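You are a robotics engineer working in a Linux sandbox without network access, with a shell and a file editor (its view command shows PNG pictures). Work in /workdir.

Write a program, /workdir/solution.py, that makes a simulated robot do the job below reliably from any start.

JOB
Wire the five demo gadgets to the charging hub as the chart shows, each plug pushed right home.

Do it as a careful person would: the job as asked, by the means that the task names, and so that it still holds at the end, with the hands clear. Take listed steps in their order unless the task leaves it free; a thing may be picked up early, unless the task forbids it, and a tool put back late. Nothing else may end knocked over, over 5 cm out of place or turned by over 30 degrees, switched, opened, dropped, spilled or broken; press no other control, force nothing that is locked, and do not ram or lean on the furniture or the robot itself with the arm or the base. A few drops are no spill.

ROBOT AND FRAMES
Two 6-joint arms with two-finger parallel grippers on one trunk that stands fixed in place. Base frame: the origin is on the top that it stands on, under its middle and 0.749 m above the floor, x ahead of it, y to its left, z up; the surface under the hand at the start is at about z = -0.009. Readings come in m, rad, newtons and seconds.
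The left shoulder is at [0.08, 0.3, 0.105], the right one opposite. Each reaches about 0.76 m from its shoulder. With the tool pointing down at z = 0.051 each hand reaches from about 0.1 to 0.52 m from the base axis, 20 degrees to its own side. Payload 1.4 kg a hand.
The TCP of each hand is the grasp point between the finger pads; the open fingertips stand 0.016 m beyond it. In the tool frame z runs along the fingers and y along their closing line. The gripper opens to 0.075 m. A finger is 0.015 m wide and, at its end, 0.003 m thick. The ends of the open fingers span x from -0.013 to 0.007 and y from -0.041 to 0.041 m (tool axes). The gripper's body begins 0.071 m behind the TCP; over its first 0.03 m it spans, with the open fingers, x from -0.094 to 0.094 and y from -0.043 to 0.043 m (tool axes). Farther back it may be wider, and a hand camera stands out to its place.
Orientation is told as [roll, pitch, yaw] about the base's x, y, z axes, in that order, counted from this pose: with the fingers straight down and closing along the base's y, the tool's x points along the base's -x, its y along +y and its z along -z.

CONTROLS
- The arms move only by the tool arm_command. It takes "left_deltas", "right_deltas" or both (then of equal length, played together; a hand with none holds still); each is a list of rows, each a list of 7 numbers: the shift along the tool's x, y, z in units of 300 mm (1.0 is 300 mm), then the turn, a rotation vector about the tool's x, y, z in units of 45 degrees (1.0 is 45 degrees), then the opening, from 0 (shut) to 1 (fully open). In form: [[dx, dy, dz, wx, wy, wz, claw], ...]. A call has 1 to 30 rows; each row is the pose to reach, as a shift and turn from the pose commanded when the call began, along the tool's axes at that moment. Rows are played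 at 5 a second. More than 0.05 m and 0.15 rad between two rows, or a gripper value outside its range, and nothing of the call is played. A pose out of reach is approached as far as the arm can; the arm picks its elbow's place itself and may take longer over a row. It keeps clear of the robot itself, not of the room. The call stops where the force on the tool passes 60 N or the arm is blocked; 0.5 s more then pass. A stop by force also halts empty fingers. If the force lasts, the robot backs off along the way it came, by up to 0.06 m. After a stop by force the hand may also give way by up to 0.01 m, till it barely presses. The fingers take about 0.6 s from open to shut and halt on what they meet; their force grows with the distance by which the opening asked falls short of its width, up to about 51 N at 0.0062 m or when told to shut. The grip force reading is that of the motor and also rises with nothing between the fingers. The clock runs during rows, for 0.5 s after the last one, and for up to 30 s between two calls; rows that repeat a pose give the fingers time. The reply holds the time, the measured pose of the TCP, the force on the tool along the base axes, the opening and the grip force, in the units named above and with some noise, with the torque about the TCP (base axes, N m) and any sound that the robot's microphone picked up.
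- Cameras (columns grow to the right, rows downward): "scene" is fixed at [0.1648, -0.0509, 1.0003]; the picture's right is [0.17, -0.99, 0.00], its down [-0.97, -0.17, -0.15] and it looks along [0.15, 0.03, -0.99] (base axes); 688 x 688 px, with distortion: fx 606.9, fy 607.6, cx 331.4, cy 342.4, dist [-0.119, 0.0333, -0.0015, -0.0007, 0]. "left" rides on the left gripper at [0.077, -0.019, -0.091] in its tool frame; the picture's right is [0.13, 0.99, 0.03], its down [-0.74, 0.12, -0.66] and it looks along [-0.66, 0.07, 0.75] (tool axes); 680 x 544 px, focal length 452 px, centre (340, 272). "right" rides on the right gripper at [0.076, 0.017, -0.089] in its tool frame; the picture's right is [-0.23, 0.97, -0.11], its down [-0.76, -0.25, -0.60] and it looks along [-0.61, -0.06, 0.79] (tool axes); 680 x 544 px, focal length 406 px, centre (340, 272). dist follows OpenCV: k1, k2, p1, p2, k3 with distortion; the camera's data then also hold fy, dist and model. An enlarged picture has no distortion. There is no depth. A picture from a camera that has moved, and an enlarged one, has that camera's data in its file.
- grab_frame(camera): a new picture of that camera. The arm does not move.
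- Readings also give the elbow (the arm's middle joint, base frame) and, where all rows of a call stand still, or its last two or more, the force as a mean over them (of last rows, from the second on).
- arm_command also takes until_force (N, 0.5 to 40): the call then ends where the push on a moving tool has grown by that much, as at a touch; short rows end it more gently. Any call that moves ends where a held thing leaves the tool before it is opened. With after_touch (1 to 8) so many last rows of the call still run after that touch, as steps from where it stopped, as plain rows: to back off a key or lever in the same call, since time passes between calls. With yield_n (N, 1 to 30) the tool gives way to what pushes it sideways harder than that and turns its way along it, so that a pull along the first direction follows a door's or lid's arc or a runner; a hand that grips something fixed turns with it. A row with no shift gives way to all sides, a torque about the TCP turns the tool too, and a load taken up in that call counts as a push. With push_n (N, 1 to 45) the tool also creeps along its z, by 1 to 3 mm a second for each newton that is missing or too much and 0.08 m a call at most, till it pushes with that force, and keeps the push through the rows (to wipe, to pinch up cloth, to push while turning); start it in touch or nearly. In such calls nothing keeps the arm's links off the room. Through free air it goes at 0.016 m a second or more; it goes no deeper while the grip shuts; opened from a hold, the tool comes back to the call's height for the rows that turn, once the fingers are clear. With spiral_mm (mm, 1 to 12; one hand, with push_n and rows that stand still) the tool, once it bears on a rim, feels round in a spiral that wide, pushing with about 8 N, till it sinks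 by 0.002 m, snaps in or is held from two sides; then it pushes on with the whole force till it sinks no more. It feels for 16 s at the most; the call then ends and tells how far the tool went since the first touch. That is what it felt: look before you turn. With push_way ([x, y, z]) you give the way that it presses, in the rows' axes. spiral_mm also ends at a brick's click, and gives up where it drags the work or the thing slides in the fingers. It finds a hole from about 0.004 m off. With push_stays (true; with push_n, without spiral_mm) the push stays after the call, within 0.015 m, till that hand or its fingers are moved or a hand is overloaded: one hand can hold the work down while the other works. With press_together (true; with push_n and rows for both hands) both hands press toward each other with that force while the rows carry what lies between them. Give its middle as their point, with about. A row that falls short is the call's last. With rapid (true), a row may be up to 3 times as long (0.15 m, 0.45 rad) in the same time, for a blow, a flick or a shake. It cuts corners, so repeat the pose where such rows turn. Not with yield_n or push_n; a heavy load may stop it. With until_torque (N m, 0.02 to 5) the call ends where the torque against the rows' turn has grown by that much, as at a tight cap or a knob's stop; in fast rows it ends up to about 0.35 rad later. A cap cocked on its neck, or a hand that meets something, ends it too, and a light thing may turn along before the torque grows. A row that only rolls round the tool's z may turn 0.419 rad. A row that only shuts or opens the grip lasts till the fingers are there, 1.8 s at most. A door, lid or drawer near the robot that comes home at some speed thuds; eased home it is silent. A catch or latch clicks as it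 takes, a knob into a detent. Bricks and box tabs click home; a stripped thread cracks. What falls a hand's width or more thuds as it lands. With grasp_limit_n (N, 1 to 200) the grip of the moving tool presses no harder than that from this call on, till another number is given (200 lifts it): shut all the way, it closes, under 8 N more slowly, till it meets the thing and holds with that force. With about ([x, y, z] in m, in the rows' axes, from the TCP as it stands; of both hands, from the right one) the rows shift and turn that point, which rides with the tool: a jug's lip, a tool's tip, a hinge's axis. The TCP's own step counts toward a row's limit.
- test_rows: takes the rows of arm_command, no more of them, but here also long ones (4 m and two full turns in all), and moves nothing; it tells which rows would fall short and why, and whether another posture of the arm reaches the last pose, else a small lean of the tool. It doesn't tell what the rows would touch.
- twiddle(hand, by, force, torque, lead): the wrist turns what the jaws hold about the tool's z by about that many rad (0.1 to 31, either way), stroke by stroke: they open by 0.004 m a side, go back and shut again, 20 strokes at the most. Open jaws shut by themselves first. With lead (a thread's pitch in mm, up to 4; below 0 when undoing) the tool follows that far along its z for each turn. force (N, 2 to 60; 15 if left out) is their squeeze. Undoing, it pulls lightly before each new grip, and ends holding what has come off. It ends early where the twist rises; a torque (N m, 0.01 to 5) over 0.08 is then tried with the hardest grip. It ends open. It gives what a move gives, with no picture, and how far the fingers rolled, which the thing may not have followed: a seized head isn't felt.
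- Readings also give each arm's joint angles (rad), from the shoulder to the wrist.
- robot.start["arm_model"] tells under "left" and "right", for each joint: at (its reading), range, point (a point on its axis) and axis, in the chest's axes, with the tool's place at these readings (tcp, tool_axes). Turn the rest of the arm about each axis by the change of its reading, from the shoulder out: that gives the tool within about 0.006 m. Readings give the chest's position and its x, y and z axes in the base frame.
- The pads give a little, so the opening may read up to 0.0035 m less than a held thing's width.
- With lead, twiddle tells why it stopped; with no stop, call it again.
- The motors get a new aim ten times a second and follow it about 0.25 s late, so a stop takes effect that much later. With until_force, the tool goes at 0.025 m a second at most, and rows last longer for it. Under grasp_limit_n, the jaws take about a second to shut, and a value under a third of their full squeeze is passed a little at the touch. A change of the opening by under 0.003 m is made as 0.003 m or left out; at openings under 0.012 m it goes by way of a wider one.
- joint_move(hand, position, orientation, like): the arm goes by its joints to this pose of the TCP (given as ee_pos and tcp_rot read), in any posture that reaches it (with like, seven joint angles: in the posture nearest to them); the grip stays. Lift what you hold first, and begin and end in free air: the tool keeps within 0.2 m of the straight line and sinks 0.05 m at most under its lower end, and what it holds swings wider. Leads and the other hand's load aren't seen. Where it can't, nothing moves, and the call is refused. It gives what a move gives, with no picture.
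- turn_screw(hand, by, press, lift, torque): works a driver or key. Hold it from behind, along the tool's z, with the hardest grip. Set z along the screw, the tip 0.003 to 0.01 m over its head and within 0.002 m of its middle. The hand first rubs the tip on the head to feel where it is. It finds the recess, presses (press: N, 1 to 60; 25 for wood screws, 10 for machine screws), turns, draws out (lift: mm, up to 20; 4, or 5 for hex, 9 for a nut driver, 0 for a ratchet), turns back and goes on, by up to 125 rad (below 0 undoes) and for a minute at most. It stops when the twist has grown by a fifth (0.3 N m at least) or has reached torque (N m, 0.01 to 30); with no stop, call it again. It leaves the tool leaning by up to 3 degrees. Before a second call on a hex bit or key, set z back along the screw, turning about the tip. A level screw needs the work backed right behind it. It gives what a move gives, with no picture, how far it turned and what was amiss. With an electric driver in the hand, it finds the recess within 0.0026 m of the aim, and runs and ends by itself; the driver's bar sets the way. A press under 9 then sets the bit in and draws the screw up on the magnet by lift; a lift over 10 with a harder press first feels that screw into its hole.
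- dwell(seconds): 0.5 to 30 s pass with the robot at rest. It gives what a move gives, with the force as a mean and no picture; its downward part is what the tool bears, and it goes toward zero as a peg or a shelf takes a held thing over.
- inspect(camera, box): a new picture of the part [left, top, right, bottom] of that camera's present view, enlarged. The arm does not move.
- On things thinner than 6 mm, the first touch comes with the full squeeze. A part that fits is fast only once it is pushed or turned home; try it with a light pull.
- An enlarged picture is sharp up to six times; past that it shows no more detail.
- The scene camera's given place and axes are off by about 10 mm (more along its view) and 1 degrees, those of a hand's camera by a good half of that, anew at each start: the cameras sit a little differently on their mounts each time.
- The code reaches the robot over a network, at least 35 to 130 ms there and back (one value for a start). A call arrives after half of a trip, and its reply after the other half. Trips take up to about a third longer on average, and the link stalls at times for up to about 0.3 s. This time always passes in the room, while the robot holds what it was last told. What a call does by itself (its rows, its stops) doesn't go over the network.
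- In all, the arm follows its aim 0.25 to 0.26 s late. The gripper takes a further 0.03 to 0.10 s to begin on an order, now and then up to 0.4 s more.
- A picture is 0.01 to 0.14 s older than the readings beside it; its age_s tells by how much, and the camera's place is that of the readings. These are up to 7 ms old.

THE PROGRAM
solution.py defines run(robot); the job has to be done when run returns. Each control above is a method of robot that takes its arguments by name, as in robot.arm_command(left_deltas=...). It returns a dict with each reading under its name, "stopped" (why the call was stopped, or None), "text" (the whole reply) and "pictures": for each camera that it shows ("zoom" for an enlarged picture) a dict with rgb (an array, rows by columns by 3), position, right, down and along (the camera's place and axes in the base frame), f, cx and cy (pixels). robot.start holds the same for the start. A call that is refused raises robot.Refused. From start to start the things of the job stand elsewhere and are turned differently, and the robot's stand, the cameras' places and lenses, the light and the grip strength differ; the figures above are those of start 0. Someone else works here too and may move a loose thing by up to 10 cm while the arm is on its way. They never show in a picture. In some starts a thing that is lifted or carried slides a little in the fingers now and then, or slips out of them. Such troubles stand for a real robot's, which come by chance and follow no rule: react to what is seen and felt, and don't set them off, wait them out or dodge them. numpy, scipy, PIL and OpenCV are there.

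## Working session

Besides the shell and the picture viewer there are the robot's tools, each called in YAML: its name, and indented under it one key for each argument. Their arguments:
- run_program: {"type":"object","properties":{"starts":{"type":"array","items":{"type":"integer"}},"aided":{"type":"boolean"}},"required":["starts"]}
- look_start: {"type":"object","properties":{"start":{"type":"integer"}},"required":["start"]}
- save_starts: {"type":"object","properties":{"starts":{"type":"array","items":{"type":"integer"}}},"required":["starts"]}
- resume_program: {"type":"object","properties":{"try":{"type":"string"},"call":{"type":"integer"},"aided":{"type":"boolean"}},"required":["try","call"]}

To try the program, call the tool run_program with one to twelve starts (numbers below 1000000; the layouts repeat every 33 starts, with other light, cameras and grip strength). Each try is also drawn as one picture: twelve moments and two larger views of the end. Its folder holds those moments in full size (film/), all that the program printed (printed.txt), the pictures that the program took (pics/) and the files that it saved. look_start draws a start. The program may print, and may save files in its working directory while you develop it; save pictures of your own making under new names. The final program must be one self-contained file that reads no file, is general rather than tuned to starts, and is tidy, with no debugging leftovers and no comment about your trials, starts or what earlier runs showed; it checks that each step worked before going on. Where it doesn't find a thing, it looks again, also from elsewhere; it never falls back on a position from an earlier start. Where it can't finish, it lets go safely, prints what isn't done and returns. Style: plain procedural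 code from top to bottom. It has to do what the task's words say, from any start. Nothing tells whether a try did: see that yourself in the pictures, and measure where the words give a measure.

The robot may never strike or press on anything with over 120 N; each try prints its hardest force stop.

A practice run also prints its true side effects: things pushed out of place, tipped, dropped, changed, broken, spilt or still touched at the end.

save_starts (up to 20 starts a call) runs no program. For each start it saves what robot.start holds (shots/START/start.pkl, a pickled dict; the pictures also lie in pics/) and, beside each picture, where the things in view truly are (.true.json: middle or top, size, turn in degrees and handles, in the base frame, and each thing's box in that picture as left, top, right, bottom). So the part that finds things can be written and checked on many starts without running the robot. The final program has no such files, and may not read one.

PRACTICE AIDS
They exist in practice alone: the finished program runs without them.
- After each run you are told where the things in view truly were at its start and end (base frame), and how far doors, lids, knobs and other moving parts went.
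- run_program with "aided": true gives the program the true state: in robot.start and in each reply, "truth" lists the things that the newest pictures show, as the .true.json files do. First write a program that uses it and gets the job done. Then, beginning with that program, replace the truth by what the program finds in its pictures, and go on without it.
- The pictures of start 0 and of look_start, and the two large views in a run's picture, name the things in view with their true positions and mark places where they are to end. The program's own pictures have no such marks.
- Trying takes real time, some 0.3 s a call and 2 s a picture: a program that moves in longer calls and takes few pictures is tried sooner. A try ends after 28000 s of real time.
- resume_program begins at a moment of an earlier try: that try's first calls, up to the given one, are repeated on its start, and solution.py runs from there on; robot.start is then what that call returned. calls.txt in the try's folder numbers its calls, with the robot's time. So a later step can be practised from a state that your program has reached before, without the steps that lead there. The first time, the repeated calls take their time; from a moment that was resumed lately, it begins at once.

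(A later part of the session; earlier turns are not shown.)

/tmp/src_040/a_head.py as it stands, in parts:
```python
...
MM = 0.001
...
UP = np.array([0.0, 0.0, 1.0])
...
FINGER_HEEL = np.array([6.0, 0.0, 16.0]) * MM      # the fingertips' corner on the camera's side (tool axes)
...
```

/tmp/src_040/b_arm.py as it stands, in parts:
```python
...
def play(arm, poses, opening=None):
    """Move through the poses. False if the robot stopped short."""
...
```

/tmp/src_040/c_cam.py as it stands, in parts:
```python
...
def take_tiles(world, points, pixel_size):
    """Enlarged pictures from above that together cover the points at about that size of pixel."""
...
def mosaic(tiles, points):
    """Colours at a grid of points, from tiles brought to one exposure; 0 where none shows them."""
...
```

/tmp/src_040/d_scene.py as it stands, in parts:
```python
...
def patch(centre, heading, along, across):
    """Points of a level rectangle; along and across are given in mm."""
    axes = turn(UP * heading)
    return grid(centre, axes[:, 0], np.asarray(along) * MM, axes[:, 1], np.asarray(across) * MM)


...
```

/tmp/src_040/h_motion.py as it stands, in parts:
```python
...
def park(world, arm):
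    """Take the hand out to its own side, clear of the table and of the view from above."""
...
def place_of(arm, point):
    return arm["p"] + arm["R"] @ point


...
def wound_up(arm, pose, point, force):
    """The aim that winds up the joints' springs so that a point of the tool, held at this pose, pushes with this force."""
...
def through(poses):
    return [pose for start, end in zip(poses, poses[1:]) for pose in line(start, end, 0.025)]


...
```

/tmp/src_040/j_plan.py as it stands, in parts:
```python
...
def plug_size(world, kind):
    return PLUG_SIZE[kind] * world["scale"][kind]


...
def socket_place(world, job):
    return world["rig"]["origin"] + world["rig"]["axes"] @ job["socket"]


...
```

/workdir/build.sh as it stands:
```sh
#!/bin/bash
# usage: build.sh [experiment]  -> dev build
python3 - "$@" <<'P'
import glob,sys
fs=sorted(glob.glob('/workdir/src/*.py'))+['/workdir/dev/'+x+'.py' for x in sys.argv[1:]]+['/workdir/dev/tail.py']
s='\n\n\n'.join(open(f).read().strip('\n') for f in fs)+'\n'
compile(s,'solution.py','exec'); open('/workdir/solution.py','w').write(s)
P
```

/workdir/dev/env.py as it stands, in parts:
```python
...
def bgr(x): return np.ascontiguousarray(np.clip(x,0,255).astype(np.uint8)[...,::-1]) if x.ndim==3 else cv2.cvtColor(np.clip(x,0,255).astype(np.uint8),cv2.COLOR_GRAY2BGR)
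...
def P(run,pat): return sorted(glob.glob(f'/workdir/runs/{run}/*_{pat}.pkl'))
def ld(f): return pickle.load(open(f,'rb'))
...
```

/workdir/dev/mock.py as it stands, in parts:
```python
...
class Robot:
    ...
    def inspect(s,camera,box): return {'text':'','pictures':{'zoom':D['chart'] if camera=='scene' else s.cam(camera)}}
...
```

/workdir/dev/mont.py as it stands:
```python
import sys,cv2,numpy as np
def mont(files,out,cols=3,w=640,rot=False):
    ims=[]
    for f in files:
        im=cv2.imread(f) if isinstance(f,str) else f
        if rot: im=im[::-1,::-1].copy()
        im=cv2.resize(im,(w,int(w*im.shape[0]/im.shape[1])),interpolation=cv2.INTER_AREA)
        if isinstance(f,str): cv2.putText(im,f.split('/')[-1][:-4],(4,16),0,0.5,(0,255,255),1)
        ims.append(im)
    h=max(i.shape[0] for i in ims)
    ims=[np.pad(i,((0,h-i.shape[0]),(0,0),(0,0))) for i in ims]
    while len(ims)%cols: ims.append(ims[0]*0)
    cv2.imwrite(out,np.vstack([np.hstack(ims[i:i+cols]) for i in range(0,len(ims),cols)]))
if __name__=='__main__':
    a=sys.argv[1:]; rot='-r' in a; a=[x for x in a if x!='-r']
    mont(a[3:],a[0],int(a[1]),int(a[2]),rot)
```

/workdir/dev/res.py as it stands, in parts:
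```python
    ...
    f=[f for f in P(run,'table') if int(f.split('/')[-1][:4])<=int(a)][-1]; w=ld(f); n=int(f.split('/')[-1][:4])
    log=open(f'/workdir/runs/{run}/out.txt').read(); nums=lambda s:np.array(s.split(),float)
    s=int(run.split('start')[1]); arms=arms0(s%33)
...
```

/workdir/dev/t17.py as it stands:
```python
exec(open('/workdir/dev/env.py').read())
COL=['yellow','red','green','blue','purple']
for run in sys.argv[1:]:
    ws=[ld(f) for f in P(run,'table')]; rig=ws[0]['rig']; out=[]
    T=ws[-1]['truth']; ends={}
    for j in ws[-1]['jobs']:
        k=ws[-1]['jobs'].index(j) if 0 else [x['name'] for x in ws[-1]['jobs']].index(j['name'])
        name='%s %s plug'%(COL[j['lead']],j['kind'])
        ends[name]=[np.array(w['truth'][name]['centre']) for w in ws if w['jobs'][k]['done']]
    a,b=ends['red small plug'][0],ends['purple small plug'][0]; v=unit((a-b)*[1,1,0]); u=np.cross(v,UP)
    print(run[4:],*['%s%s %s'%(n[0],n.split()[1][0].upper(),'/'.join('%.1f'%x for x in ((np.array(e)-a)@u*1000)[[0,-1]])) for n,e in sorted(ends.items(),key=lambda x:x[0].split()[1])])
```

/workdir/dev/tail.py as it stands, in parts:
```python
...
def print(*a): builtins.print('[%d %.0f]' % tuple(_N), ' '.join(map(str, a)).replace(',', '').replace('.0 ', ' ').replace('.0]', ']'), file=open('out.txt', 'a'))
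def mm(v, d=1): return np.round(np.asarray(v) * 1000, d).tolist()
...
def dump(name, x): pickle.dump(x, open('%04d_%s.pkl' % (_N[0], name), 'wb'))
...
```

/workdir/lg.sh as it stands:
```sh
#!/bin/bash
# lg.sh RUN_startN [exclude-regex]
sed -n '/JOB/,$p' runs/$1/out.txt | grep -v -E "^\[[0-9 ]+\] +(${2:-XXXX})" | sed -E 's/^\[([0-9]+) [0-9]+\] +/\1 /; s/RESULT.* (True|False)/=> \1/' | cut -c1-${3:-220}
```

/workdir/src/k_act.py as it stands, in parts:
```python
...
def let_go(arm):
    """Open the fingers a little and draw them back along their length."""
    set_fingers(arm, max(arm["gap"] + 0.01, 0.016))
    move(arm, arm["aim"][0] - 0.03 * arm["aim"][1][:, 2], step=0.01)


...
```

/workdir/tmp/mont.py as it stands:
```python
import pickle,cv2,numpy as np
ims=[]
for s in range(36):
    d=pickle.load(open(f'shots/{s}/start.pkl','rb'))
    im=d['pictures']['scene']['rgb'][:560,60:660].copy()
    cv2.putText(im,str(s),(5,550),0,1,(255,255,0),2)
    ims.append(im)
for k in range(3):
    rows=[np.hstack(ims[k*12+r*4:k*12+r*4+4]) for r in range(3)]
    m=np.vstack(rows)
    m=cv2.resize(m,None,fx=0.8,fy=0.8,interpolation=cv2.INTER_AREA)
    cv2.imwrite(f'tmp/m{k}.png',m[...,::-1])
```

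View /tmp/v.png

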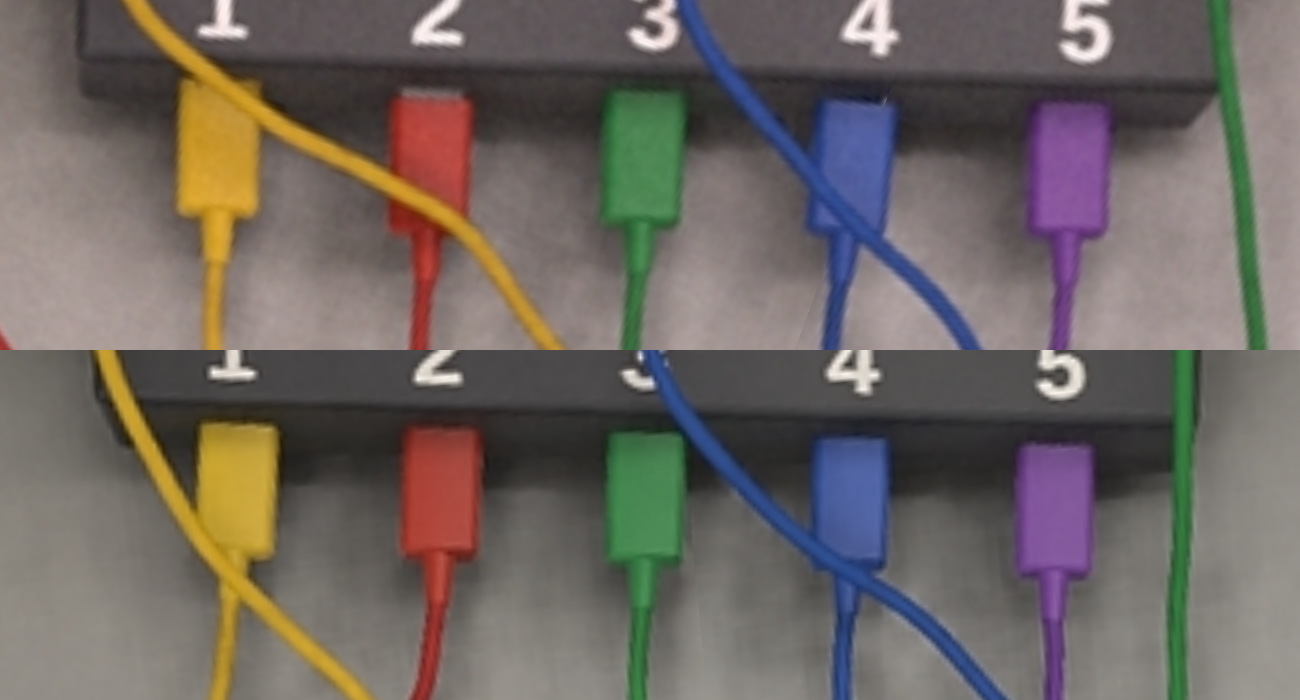

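```bash
cd /workdir && python3 dev/t17.py 033_start23 033_start1 033_start12 035_start30 033_start13 040_start35; cat > dev/seat.py <<'E'
"""seat.py RUN.. : the plugs at the end, enlarged"""
exec(open('/workdir/dev/env.py').read())
ims=[]
for run in sys.argv[1:]:
    w=ld(P(run,'table')[-1]); rig=w['rig']; row=[]
    for j in sorted(w['jobs'],key=lambda j:(j['kind']!='large',j['lead'])):
        area=patch(socket_place(w,j)+UP*0.003,rig['heading'],np.arange(9,-21,-0.2),np.arange(15,-15,-0.2))
        im=bgr(mosaic(w['tiles'],area)); im[:,0]=255; im[0]=255; row.append(im)
    im=np.hstack(row); cv2.putText(im,run[:4]+run[9:],(3,14),0,0.5,(0,255,255),1); ims.append(im)
cv2.imwrite('/tmp/v.png',np.vstack(ims))
E
python3 dev/seat.py 040_start50 033_start23 033_start1 033_start12 035_start30 033_start13 040_start35; for x in "033_start23 hub.end.of.lead.5" "033_start1 hub.end.of.lead.4" "033_start12 hub.end.of.lead.1" "035_start30 hub.end.of.lead.1" "035_start30 gadget.end.of.lead.4"; do set -- $x; grep -B1 "RESULT the $2 True" runs/$1/out.txt | head -1 | cut -c1-200; done
```

```text
start23 yL -60.5/-60.5 rL -60.8/-60.8 gL -61.0/-61.0 bL -61.3/-61.3 pL -62.5/-62.5 yR 2.0/2.0 gR 2.0/2.0 rS 0.0/0.0 bS -0.0/-0.0 pS 0.0/0.0
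start1 yL -58.4/-58.4 rL -59.2/-58.4 gL -58.4/-58.3 bL -59.5/-59.7 pL -58.6/-58.6 yR -1.4/-1.4 gR -1.0/-1.0 rS 0.0/0.0 bS 0.4/0.4 pS 0.0/0.0
start12 yL -61.0/-61.0 rL -59.7/-59.7 gL -59.4/-59.4 bL -60.0/-60.0 pL -59.7/-59.7 yR 3.5/3.5 gR 3.5/3.5 rS 0.0/0.9 bS 0.9/0.9 pS -0.0/-0.8
start30 yL -60.8/-60.8 rL -59.2/-59.2 gL -58.4/-58.6 bL -58.9/-58.9 pL -59.4/-59.4 yR -0.8/-0.8 gR -1.2/-1.2 rS 0.0/0.0 bS -1.6/-1.4 pS 0.0/0.0
start13 yL -59.4/-59.4 rL -59.5/-59.2 gL -59.3/-59.3 bL -59.1/-59.1 pL -59.0/-59.7 yR -1.8/-1.8 gR -1.4/-1.4 rS 0.0/0.0 bS 0.4/0.4 pS -0.0/-1.5
start35 yL -58.4/-58.4 rL -58.6/-58.7 gL -59.8/-59.7 bL -58.9/-58.9 pL -58.1/-58.1 yR 2.8/2.7 gR 3.3/3.3 rS 0.0/0.0 bS 0.5/0.5 pS 0.0/0.0
[657 779]   push home (2 7 -0.9 1.9) (2 4.3 0.2 0.2) (19 12.4 -1.3 2.9) (2 8.7 0.3 0.2) 
[585 698]   push home (2 8.8 -1.1 1.0) (2 6.8 -0.3 -0.8) 
[109 125]   push home (2 4.4 0.1 1.4) (2 2.3 0.2 -0.0) (19 9.7 0.3 1.9) (2 7.6 -0 -0.4) 
[211 250]   push home (2 8.8 -0 2.0) (2 6.9 -0.2 0.1) 
[402 475]   push home (2 7.8 -2 2.0) (2 6 -0 0.4) 
```

View /tmp/v.png

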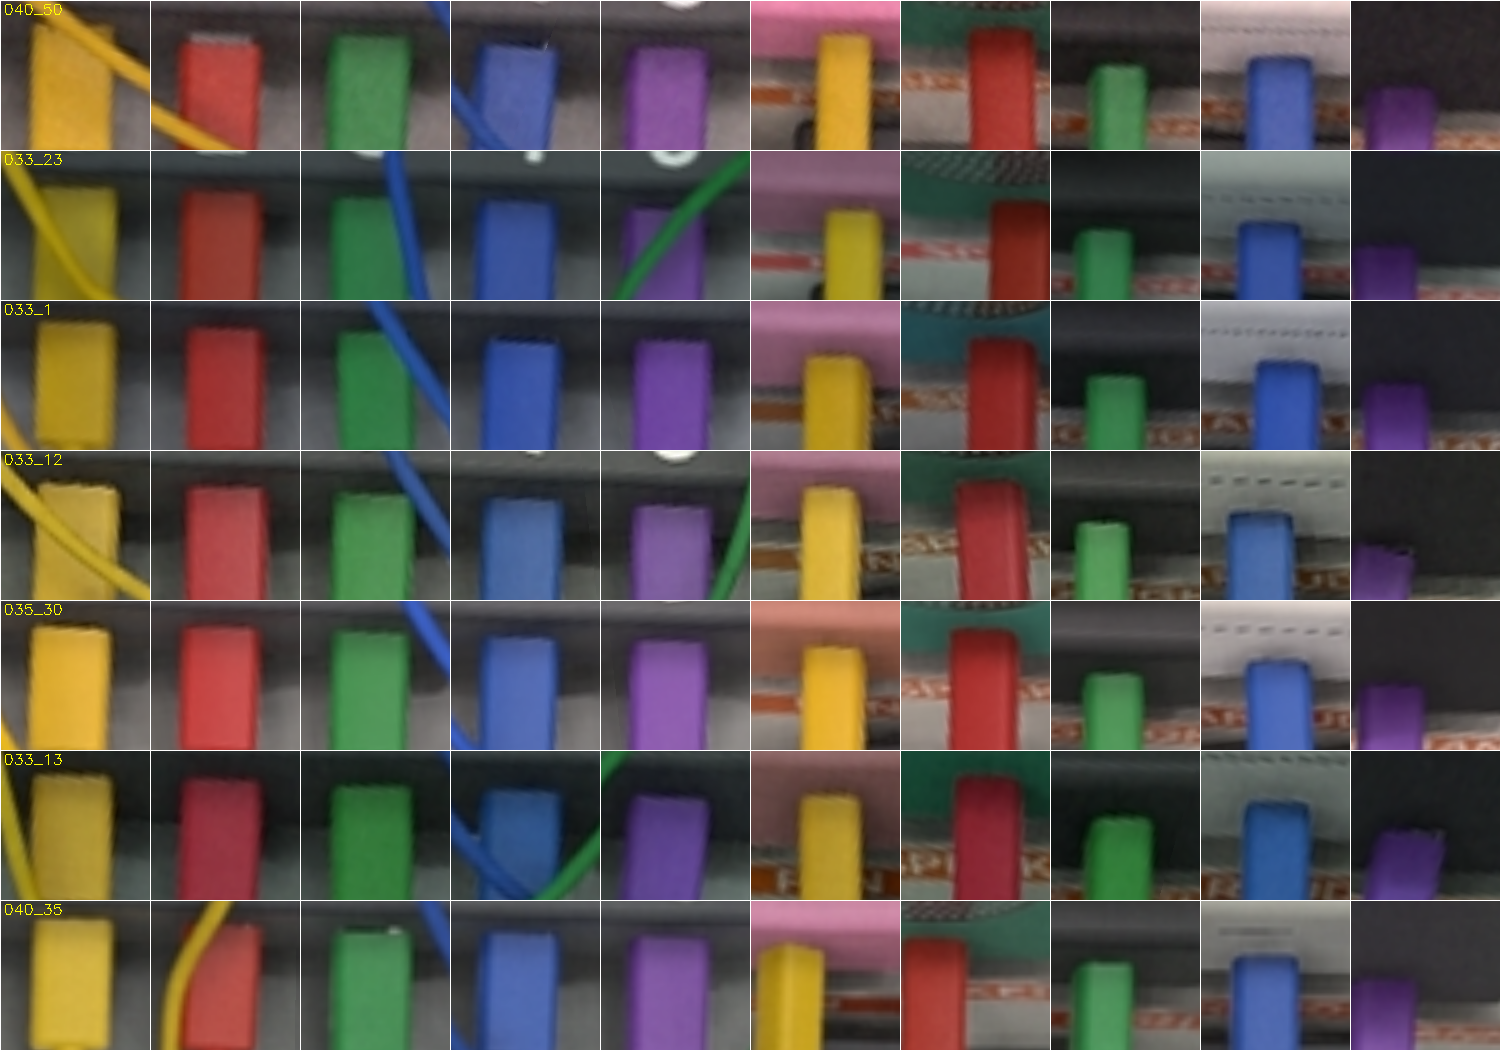

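```bash
cd /workdir && ./lg.sh 040_start35 'ORDER|lean|lower|refit' 260 | awk '$1>=130 && $1<=152'; python3 dev/res.py 100 040_start50 476 040_start35 111 && cat > dev/e40.py <<'E'
def wire_up(world):
    robot = world["robot"]
    arm = min(world["arms"], key=lambda a: abs(a["p"][1]))
    arm["aim"], arm["opening"] = (arm["p"], arm["R"]), 0
    inward, left, _ = world["rig"]["axes"].T
    pose = arm["aim"]; tip = FINGER_HEEL + pose[1].T @ (0.027 * inward + 0.006 * UP); t0 = place_of(arm, tip)
    def show(tag):
        r = robot.inspect(camera="scene", box=[100, 100, 600, 600])
        print(tag, mm((place_of(arm, tip) - t0) @ world["rig"]["axes"]), [(t["name"][:3], t["centre"], t["tilt"]) for t in r["truth"] if "large" in t["name"] and np.linalg.norm(t["centre"] - t0) < 0.04])
        dump("seat", take_tiles(world, t0[None], 0.3 * MM))
    show("before")
    for force in (14, 19, 24):
        play(arm, through([arm["aim"]] + [wound_up(arm, pose, tip, (f - 2) * inward) for f in (force / 2, force, force, 6, 2)]))
        show(force)
    let_go(arm); park(world, arm); show("after")
E
./build.sh xres e40
```

```text
131 held [-3.2 0.1 -6.8] [-0.3 -36.5 0.4] 0.46 gap 14.6 0.96
132 socket [2.1 -1.8 0.1] 1.0
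135 sight [-2.7 -2.6 0.5] [0.1 -1.2 2.7] [-0.1 -1.1 0]
136 close [-0 -0.9 0.1] 0.77
140 poke [0 2.4 0.9] [0.1 -0.9 0.6] [0.2 -0.1 0.7] [0.6 0.9 0.5]
144 heard: snap
144 push home (2 5.1 -0.8 2.0) (2 2.6 0.2 0.4) (19 9.8 -1.4 3.1) (2 7.7 -0.1 0.1) 
147 => True
040_start50 call 474 t 554
040_start35 call 110 t 121
```

resume_program:
  try: "040_start50"
  call: 510
  aided: true

```text
start 50: the program ran to its end; ended at 624 s after 19 calls; force stops 0; side effects: none; picture: runs/041_start50/film.png
truly, at the start (base frame, m): yellow lead middle [0.261, 0.014, 0.002]; yellow large plug middle [0.341, 0.166, 0.002], turned -27.0 degrees; yellow round plug middle [0.175, -0.133, 0.004], turned 148.0 degrees; red lead middle [0.141, 0.057, 0.0]; red large plug middle [0.206, 0.195, 0.002], turned -46.0 degrees; red small plug middle [0.186, -0.082, 0.002], turned -166.0 degrees; green lead middle [0.297, -0.14, 0.0]; green large plug middle [0.33, 0.029, 0.002], turned -12.0 degrees; green round plug middle [0.26, -0.306, 0.003], turned 165.0 degrees; blue lead middle [0.226, -0.054, 0.002]; blue large plug middle [0.256, 0.109, 0.002], turned -21.0 degrees; blue small plug middle [0.264, -0.212, 0.002], turned -165.0 degrees; purple lead middle [0.294, 0.027, 0.001]; purple large plug middle [0.27, 0.173, 0.002], turned 60.0 degrees; purple small plug middle [0.349, -0.115, 0.003], turned -159.0 degrees; camera module middle [0.316, -0.458, 0.012], turned -101.0 degrees
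truly, at the end (base frame, m): yellow lead middle [0.343, 0.026, 0.023]; yellow large plug middle [0.38, 0.049, 0.017], turned -100.0 degrees; yellow round plug middle [0.447, 0.056, 0.063], turned -101.0 degrees; red lead middle [0.223, 0.012, 0.005]; red large plug middle [0.37, 0.007, 0.018], turned -99.0 degrees; red small plug middle [0.179, -0.09, 0.002], turned -172.0 degrees; green lead middle [0.305, -0.098, 0.022]; green large plug middle [0.365, -0.035, 0.018], turned -101.0 degrees; green round plug middle [0.408, -0.149, 0.063], turned -99.0 degrees; blue lead middle [0.308, -0.074, 0.034]; blue large plug middle [0.356, -0.076, 0.017], turned -104.0 degrees; blue small plug middle [0.424, -0.046, 0.064], turned -99.0 degrees; purple lead middle [0.288, -0.18, 0.024]; purple large plug middle [0.349, -0.119, 0.018], turned -101.0 degrees; purple small plug middle [0.386, -0.251, 0.064], turned -100.0 degrees; front cover middle [0.222, -0.46, 0.008], turned -87.0 degrees
```

```bash
cd /workdir && cat runs/041_start50/out.txt | cut -c1-200
```

```text
[3 607] before [0 0 0] []
[6 609] 14 [0.1 -0.1 -0] []
[9 613] 19 [0.5 -0.1 0.2] []
[12 616] 24 [0.7 -0.2 0.4] []
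[17 624] PARK OFF [-2.9 -9.5 -13.7]
[18 624] after [-274.3 458.2 104.1] [('red' [0.37 0.007 0.018] 89)]
```

```bash
cd /workdir && cat > dev/t18.py <<'E'
exec(open('/workdir/dev/env.py').read())
import re
COL=['yellow','red','green','blue','purple']; R=[]
for run in sys.argv[1:]:
    if not P(run,'table'): continue
    w=ld(P(run,'table')[-1]); T=w['truth']
    if not all(j['done'] for j in w['jobs']): continue
    log=open(f'runs/{run}/out.txt').read()
    pts={j['name']:np.array(T['%s %s plug'%(COL[j['lead']],j['kind'])]['centre'])[:2] for j in w['jobs']}
    kinds=['large','small','round']; ax=w['rig']['axes'][:2,:2]
    X=np.array([[j['kind']==k for k in kinds]+[(pts[j['name']]@ax)[1]] for j in w['jobs']],float); y=np.array([(pts[j['name']]@ax)[0] for j in w['jobs']])*1000
    c=optimize.least_squares(lambda c:X@c-y,np.linalg.lstsq(X,y,rcond=None)[0],loss='soft_l1',f_scale=0.3).x
    for j,e in zip(w['jobs'],y-X@c):
        b=log[:log.rindex('RESULT '+j['name']+' True')]; line=b[b.rindex('push home'):].split('\n')[0]
        steps=re.findall(r'\(\d+ ([-\d.]+) ',line); d=float(steps[-1])
        R.append((j['kind'],d-plug_size(w,j['kind'])[4]*1000,e,len(steps),run,COL[j['lead']]))
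for k in ('large','small','round'):
    r=np.array([x[1:4] for x in R if x[0]==k]); print(k,len(r),'reading pct',np.percentile(r[:,0],[2,5,10,25,50,75,90]).round(1),'truth pct',np.percentile(r[:,1],[2,5,10,50,90]).round(1),'corr',np.corrcoef(r[:,0],r[:,1])[0,1].round(2))
    print('  ',*['%.1f/%.1f/%d'%tuple(x) for x in r[np.argsort(r[:,0])][:22]]); print('  worst truth',*['%.1f/%.1f/%d'%tuple(x) for x in r[np.argsort(r[:,1])][:10]])
E
python3 dev/t18.py $(ls runs | grep -E '^0(32|33|35|40)')
```

```text
large 170 reading pct [-0.9 -0.6 -0.2  0.   0.2  0.5  0.7] truth pct [-1.3 -0.6 -0.4  0.   0.4] corr 0.48
   -2.2/-2.3/8 -1.3/-1.7/2 -1.3/-1.2/2 -0.9/-0.6/2 -0.9/-1.4/4 -0.8/-0.1/4 -0.8/-0.5/4 -0.7/-0.2/4 -0.6/-0.4/4 -0.6/-0.1/2 -0.6/-1.0/2 -0.6/-0.1/4 -0.5/-0.1/4 -0.5/-1.0/4 -0.4/-0.1/4 -0.2/0.2/4 -0.2/0.2/4 -0.2/-0.4/4 -0.2/-0.1/4 -0.2/0.1/4 -0.2/-0.4/4 -0.1/-0.2/6
  worst truth -2.2/-2.3/8 -1.3/-1.7/2 0.1/-1.4/4 -0.9/-1.4/4 -1.3/-1.2/2 -0.6/-1.0/2 -0.5/-1.0/4 -0.9/-0.6/2 1.8/-0.6/4 0.1/-0.5/4
small 102 reading pct [-0.7 -0.6 -0.5 -0.3 -0.1  0.1  0.2] truth pct [-0.7 -0.4 -0.3  0.   0.3] corr 0.39
   -2.2/-0.4/6 -0.9/-0.5/4 -0.7/-0.3/4 -0.7/0.0/4 -0.7/-0.2/4 -0.6/-1.2/2 -0.6/-0.8/4 -0.6/0.0/2 -0.6/-0.0/4 -0.5/0.2/4 -0.5/0.1/4 -0.5/0.0/4 -0.4/-0.1/2 -0.4/-0.1/6 -0.4/-0.1/4 -0.4/-0.0/6 -0.4/-0.0/4 -0.3/-0.0/4 -0.3/-0.1/4 -0.3/-0.1/6 -0.3/0.1/4 -0.3/0.0/4
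  worst truth -0.6/-1.2/2 -0.6/-0.8/4 0.0/-0.7/2 -0.9/-0.5/4 -0.3/-0.4/2 -2.2/-0.4/6 -0.2/-0.4/2 0.0/-0.4/2 -0.2/-0.4/4 0.1/-0.4/6
round 68 reading pct [-0.2  0.1  0.3  0.4  0.6  0.8  1. ] truth pct [-0.4 -0.4 -0.3 -0.   0.3] corr 0.27
   -0.8/-0.4/2 -0.3/-0.4/2 -0.1/-0.4/6 0.1/-0.2/4 0.1/-0.0/6 0.1/0.2/8 0.2/-0.5/6 0.3/0.2/6 0.3/-0.2/2 0.3/-0.2/6 0.3/-0.2/6 0.3/0.2/4 0.3/0.2/8 0.4/0.1/6 0.4/0.4/2 0.4/0.4/6 0.4/-0.1/6 0.4/0.2/2 0.4/-0.2/2 0.5/-0.2/6 0.5/0.0/6 0.5/0.1/6
  worst truth 0.2/-0.5/6 -0.1/-0.4/6 0.7/-0.4/4 -0.8/-0.4/2 1.1/-0.4/6 -0.3/-0.4/2 0.6/-0.4/2 0.8/-0.3/6 0.3/-0.2/6 0.7/-0.2/4
```

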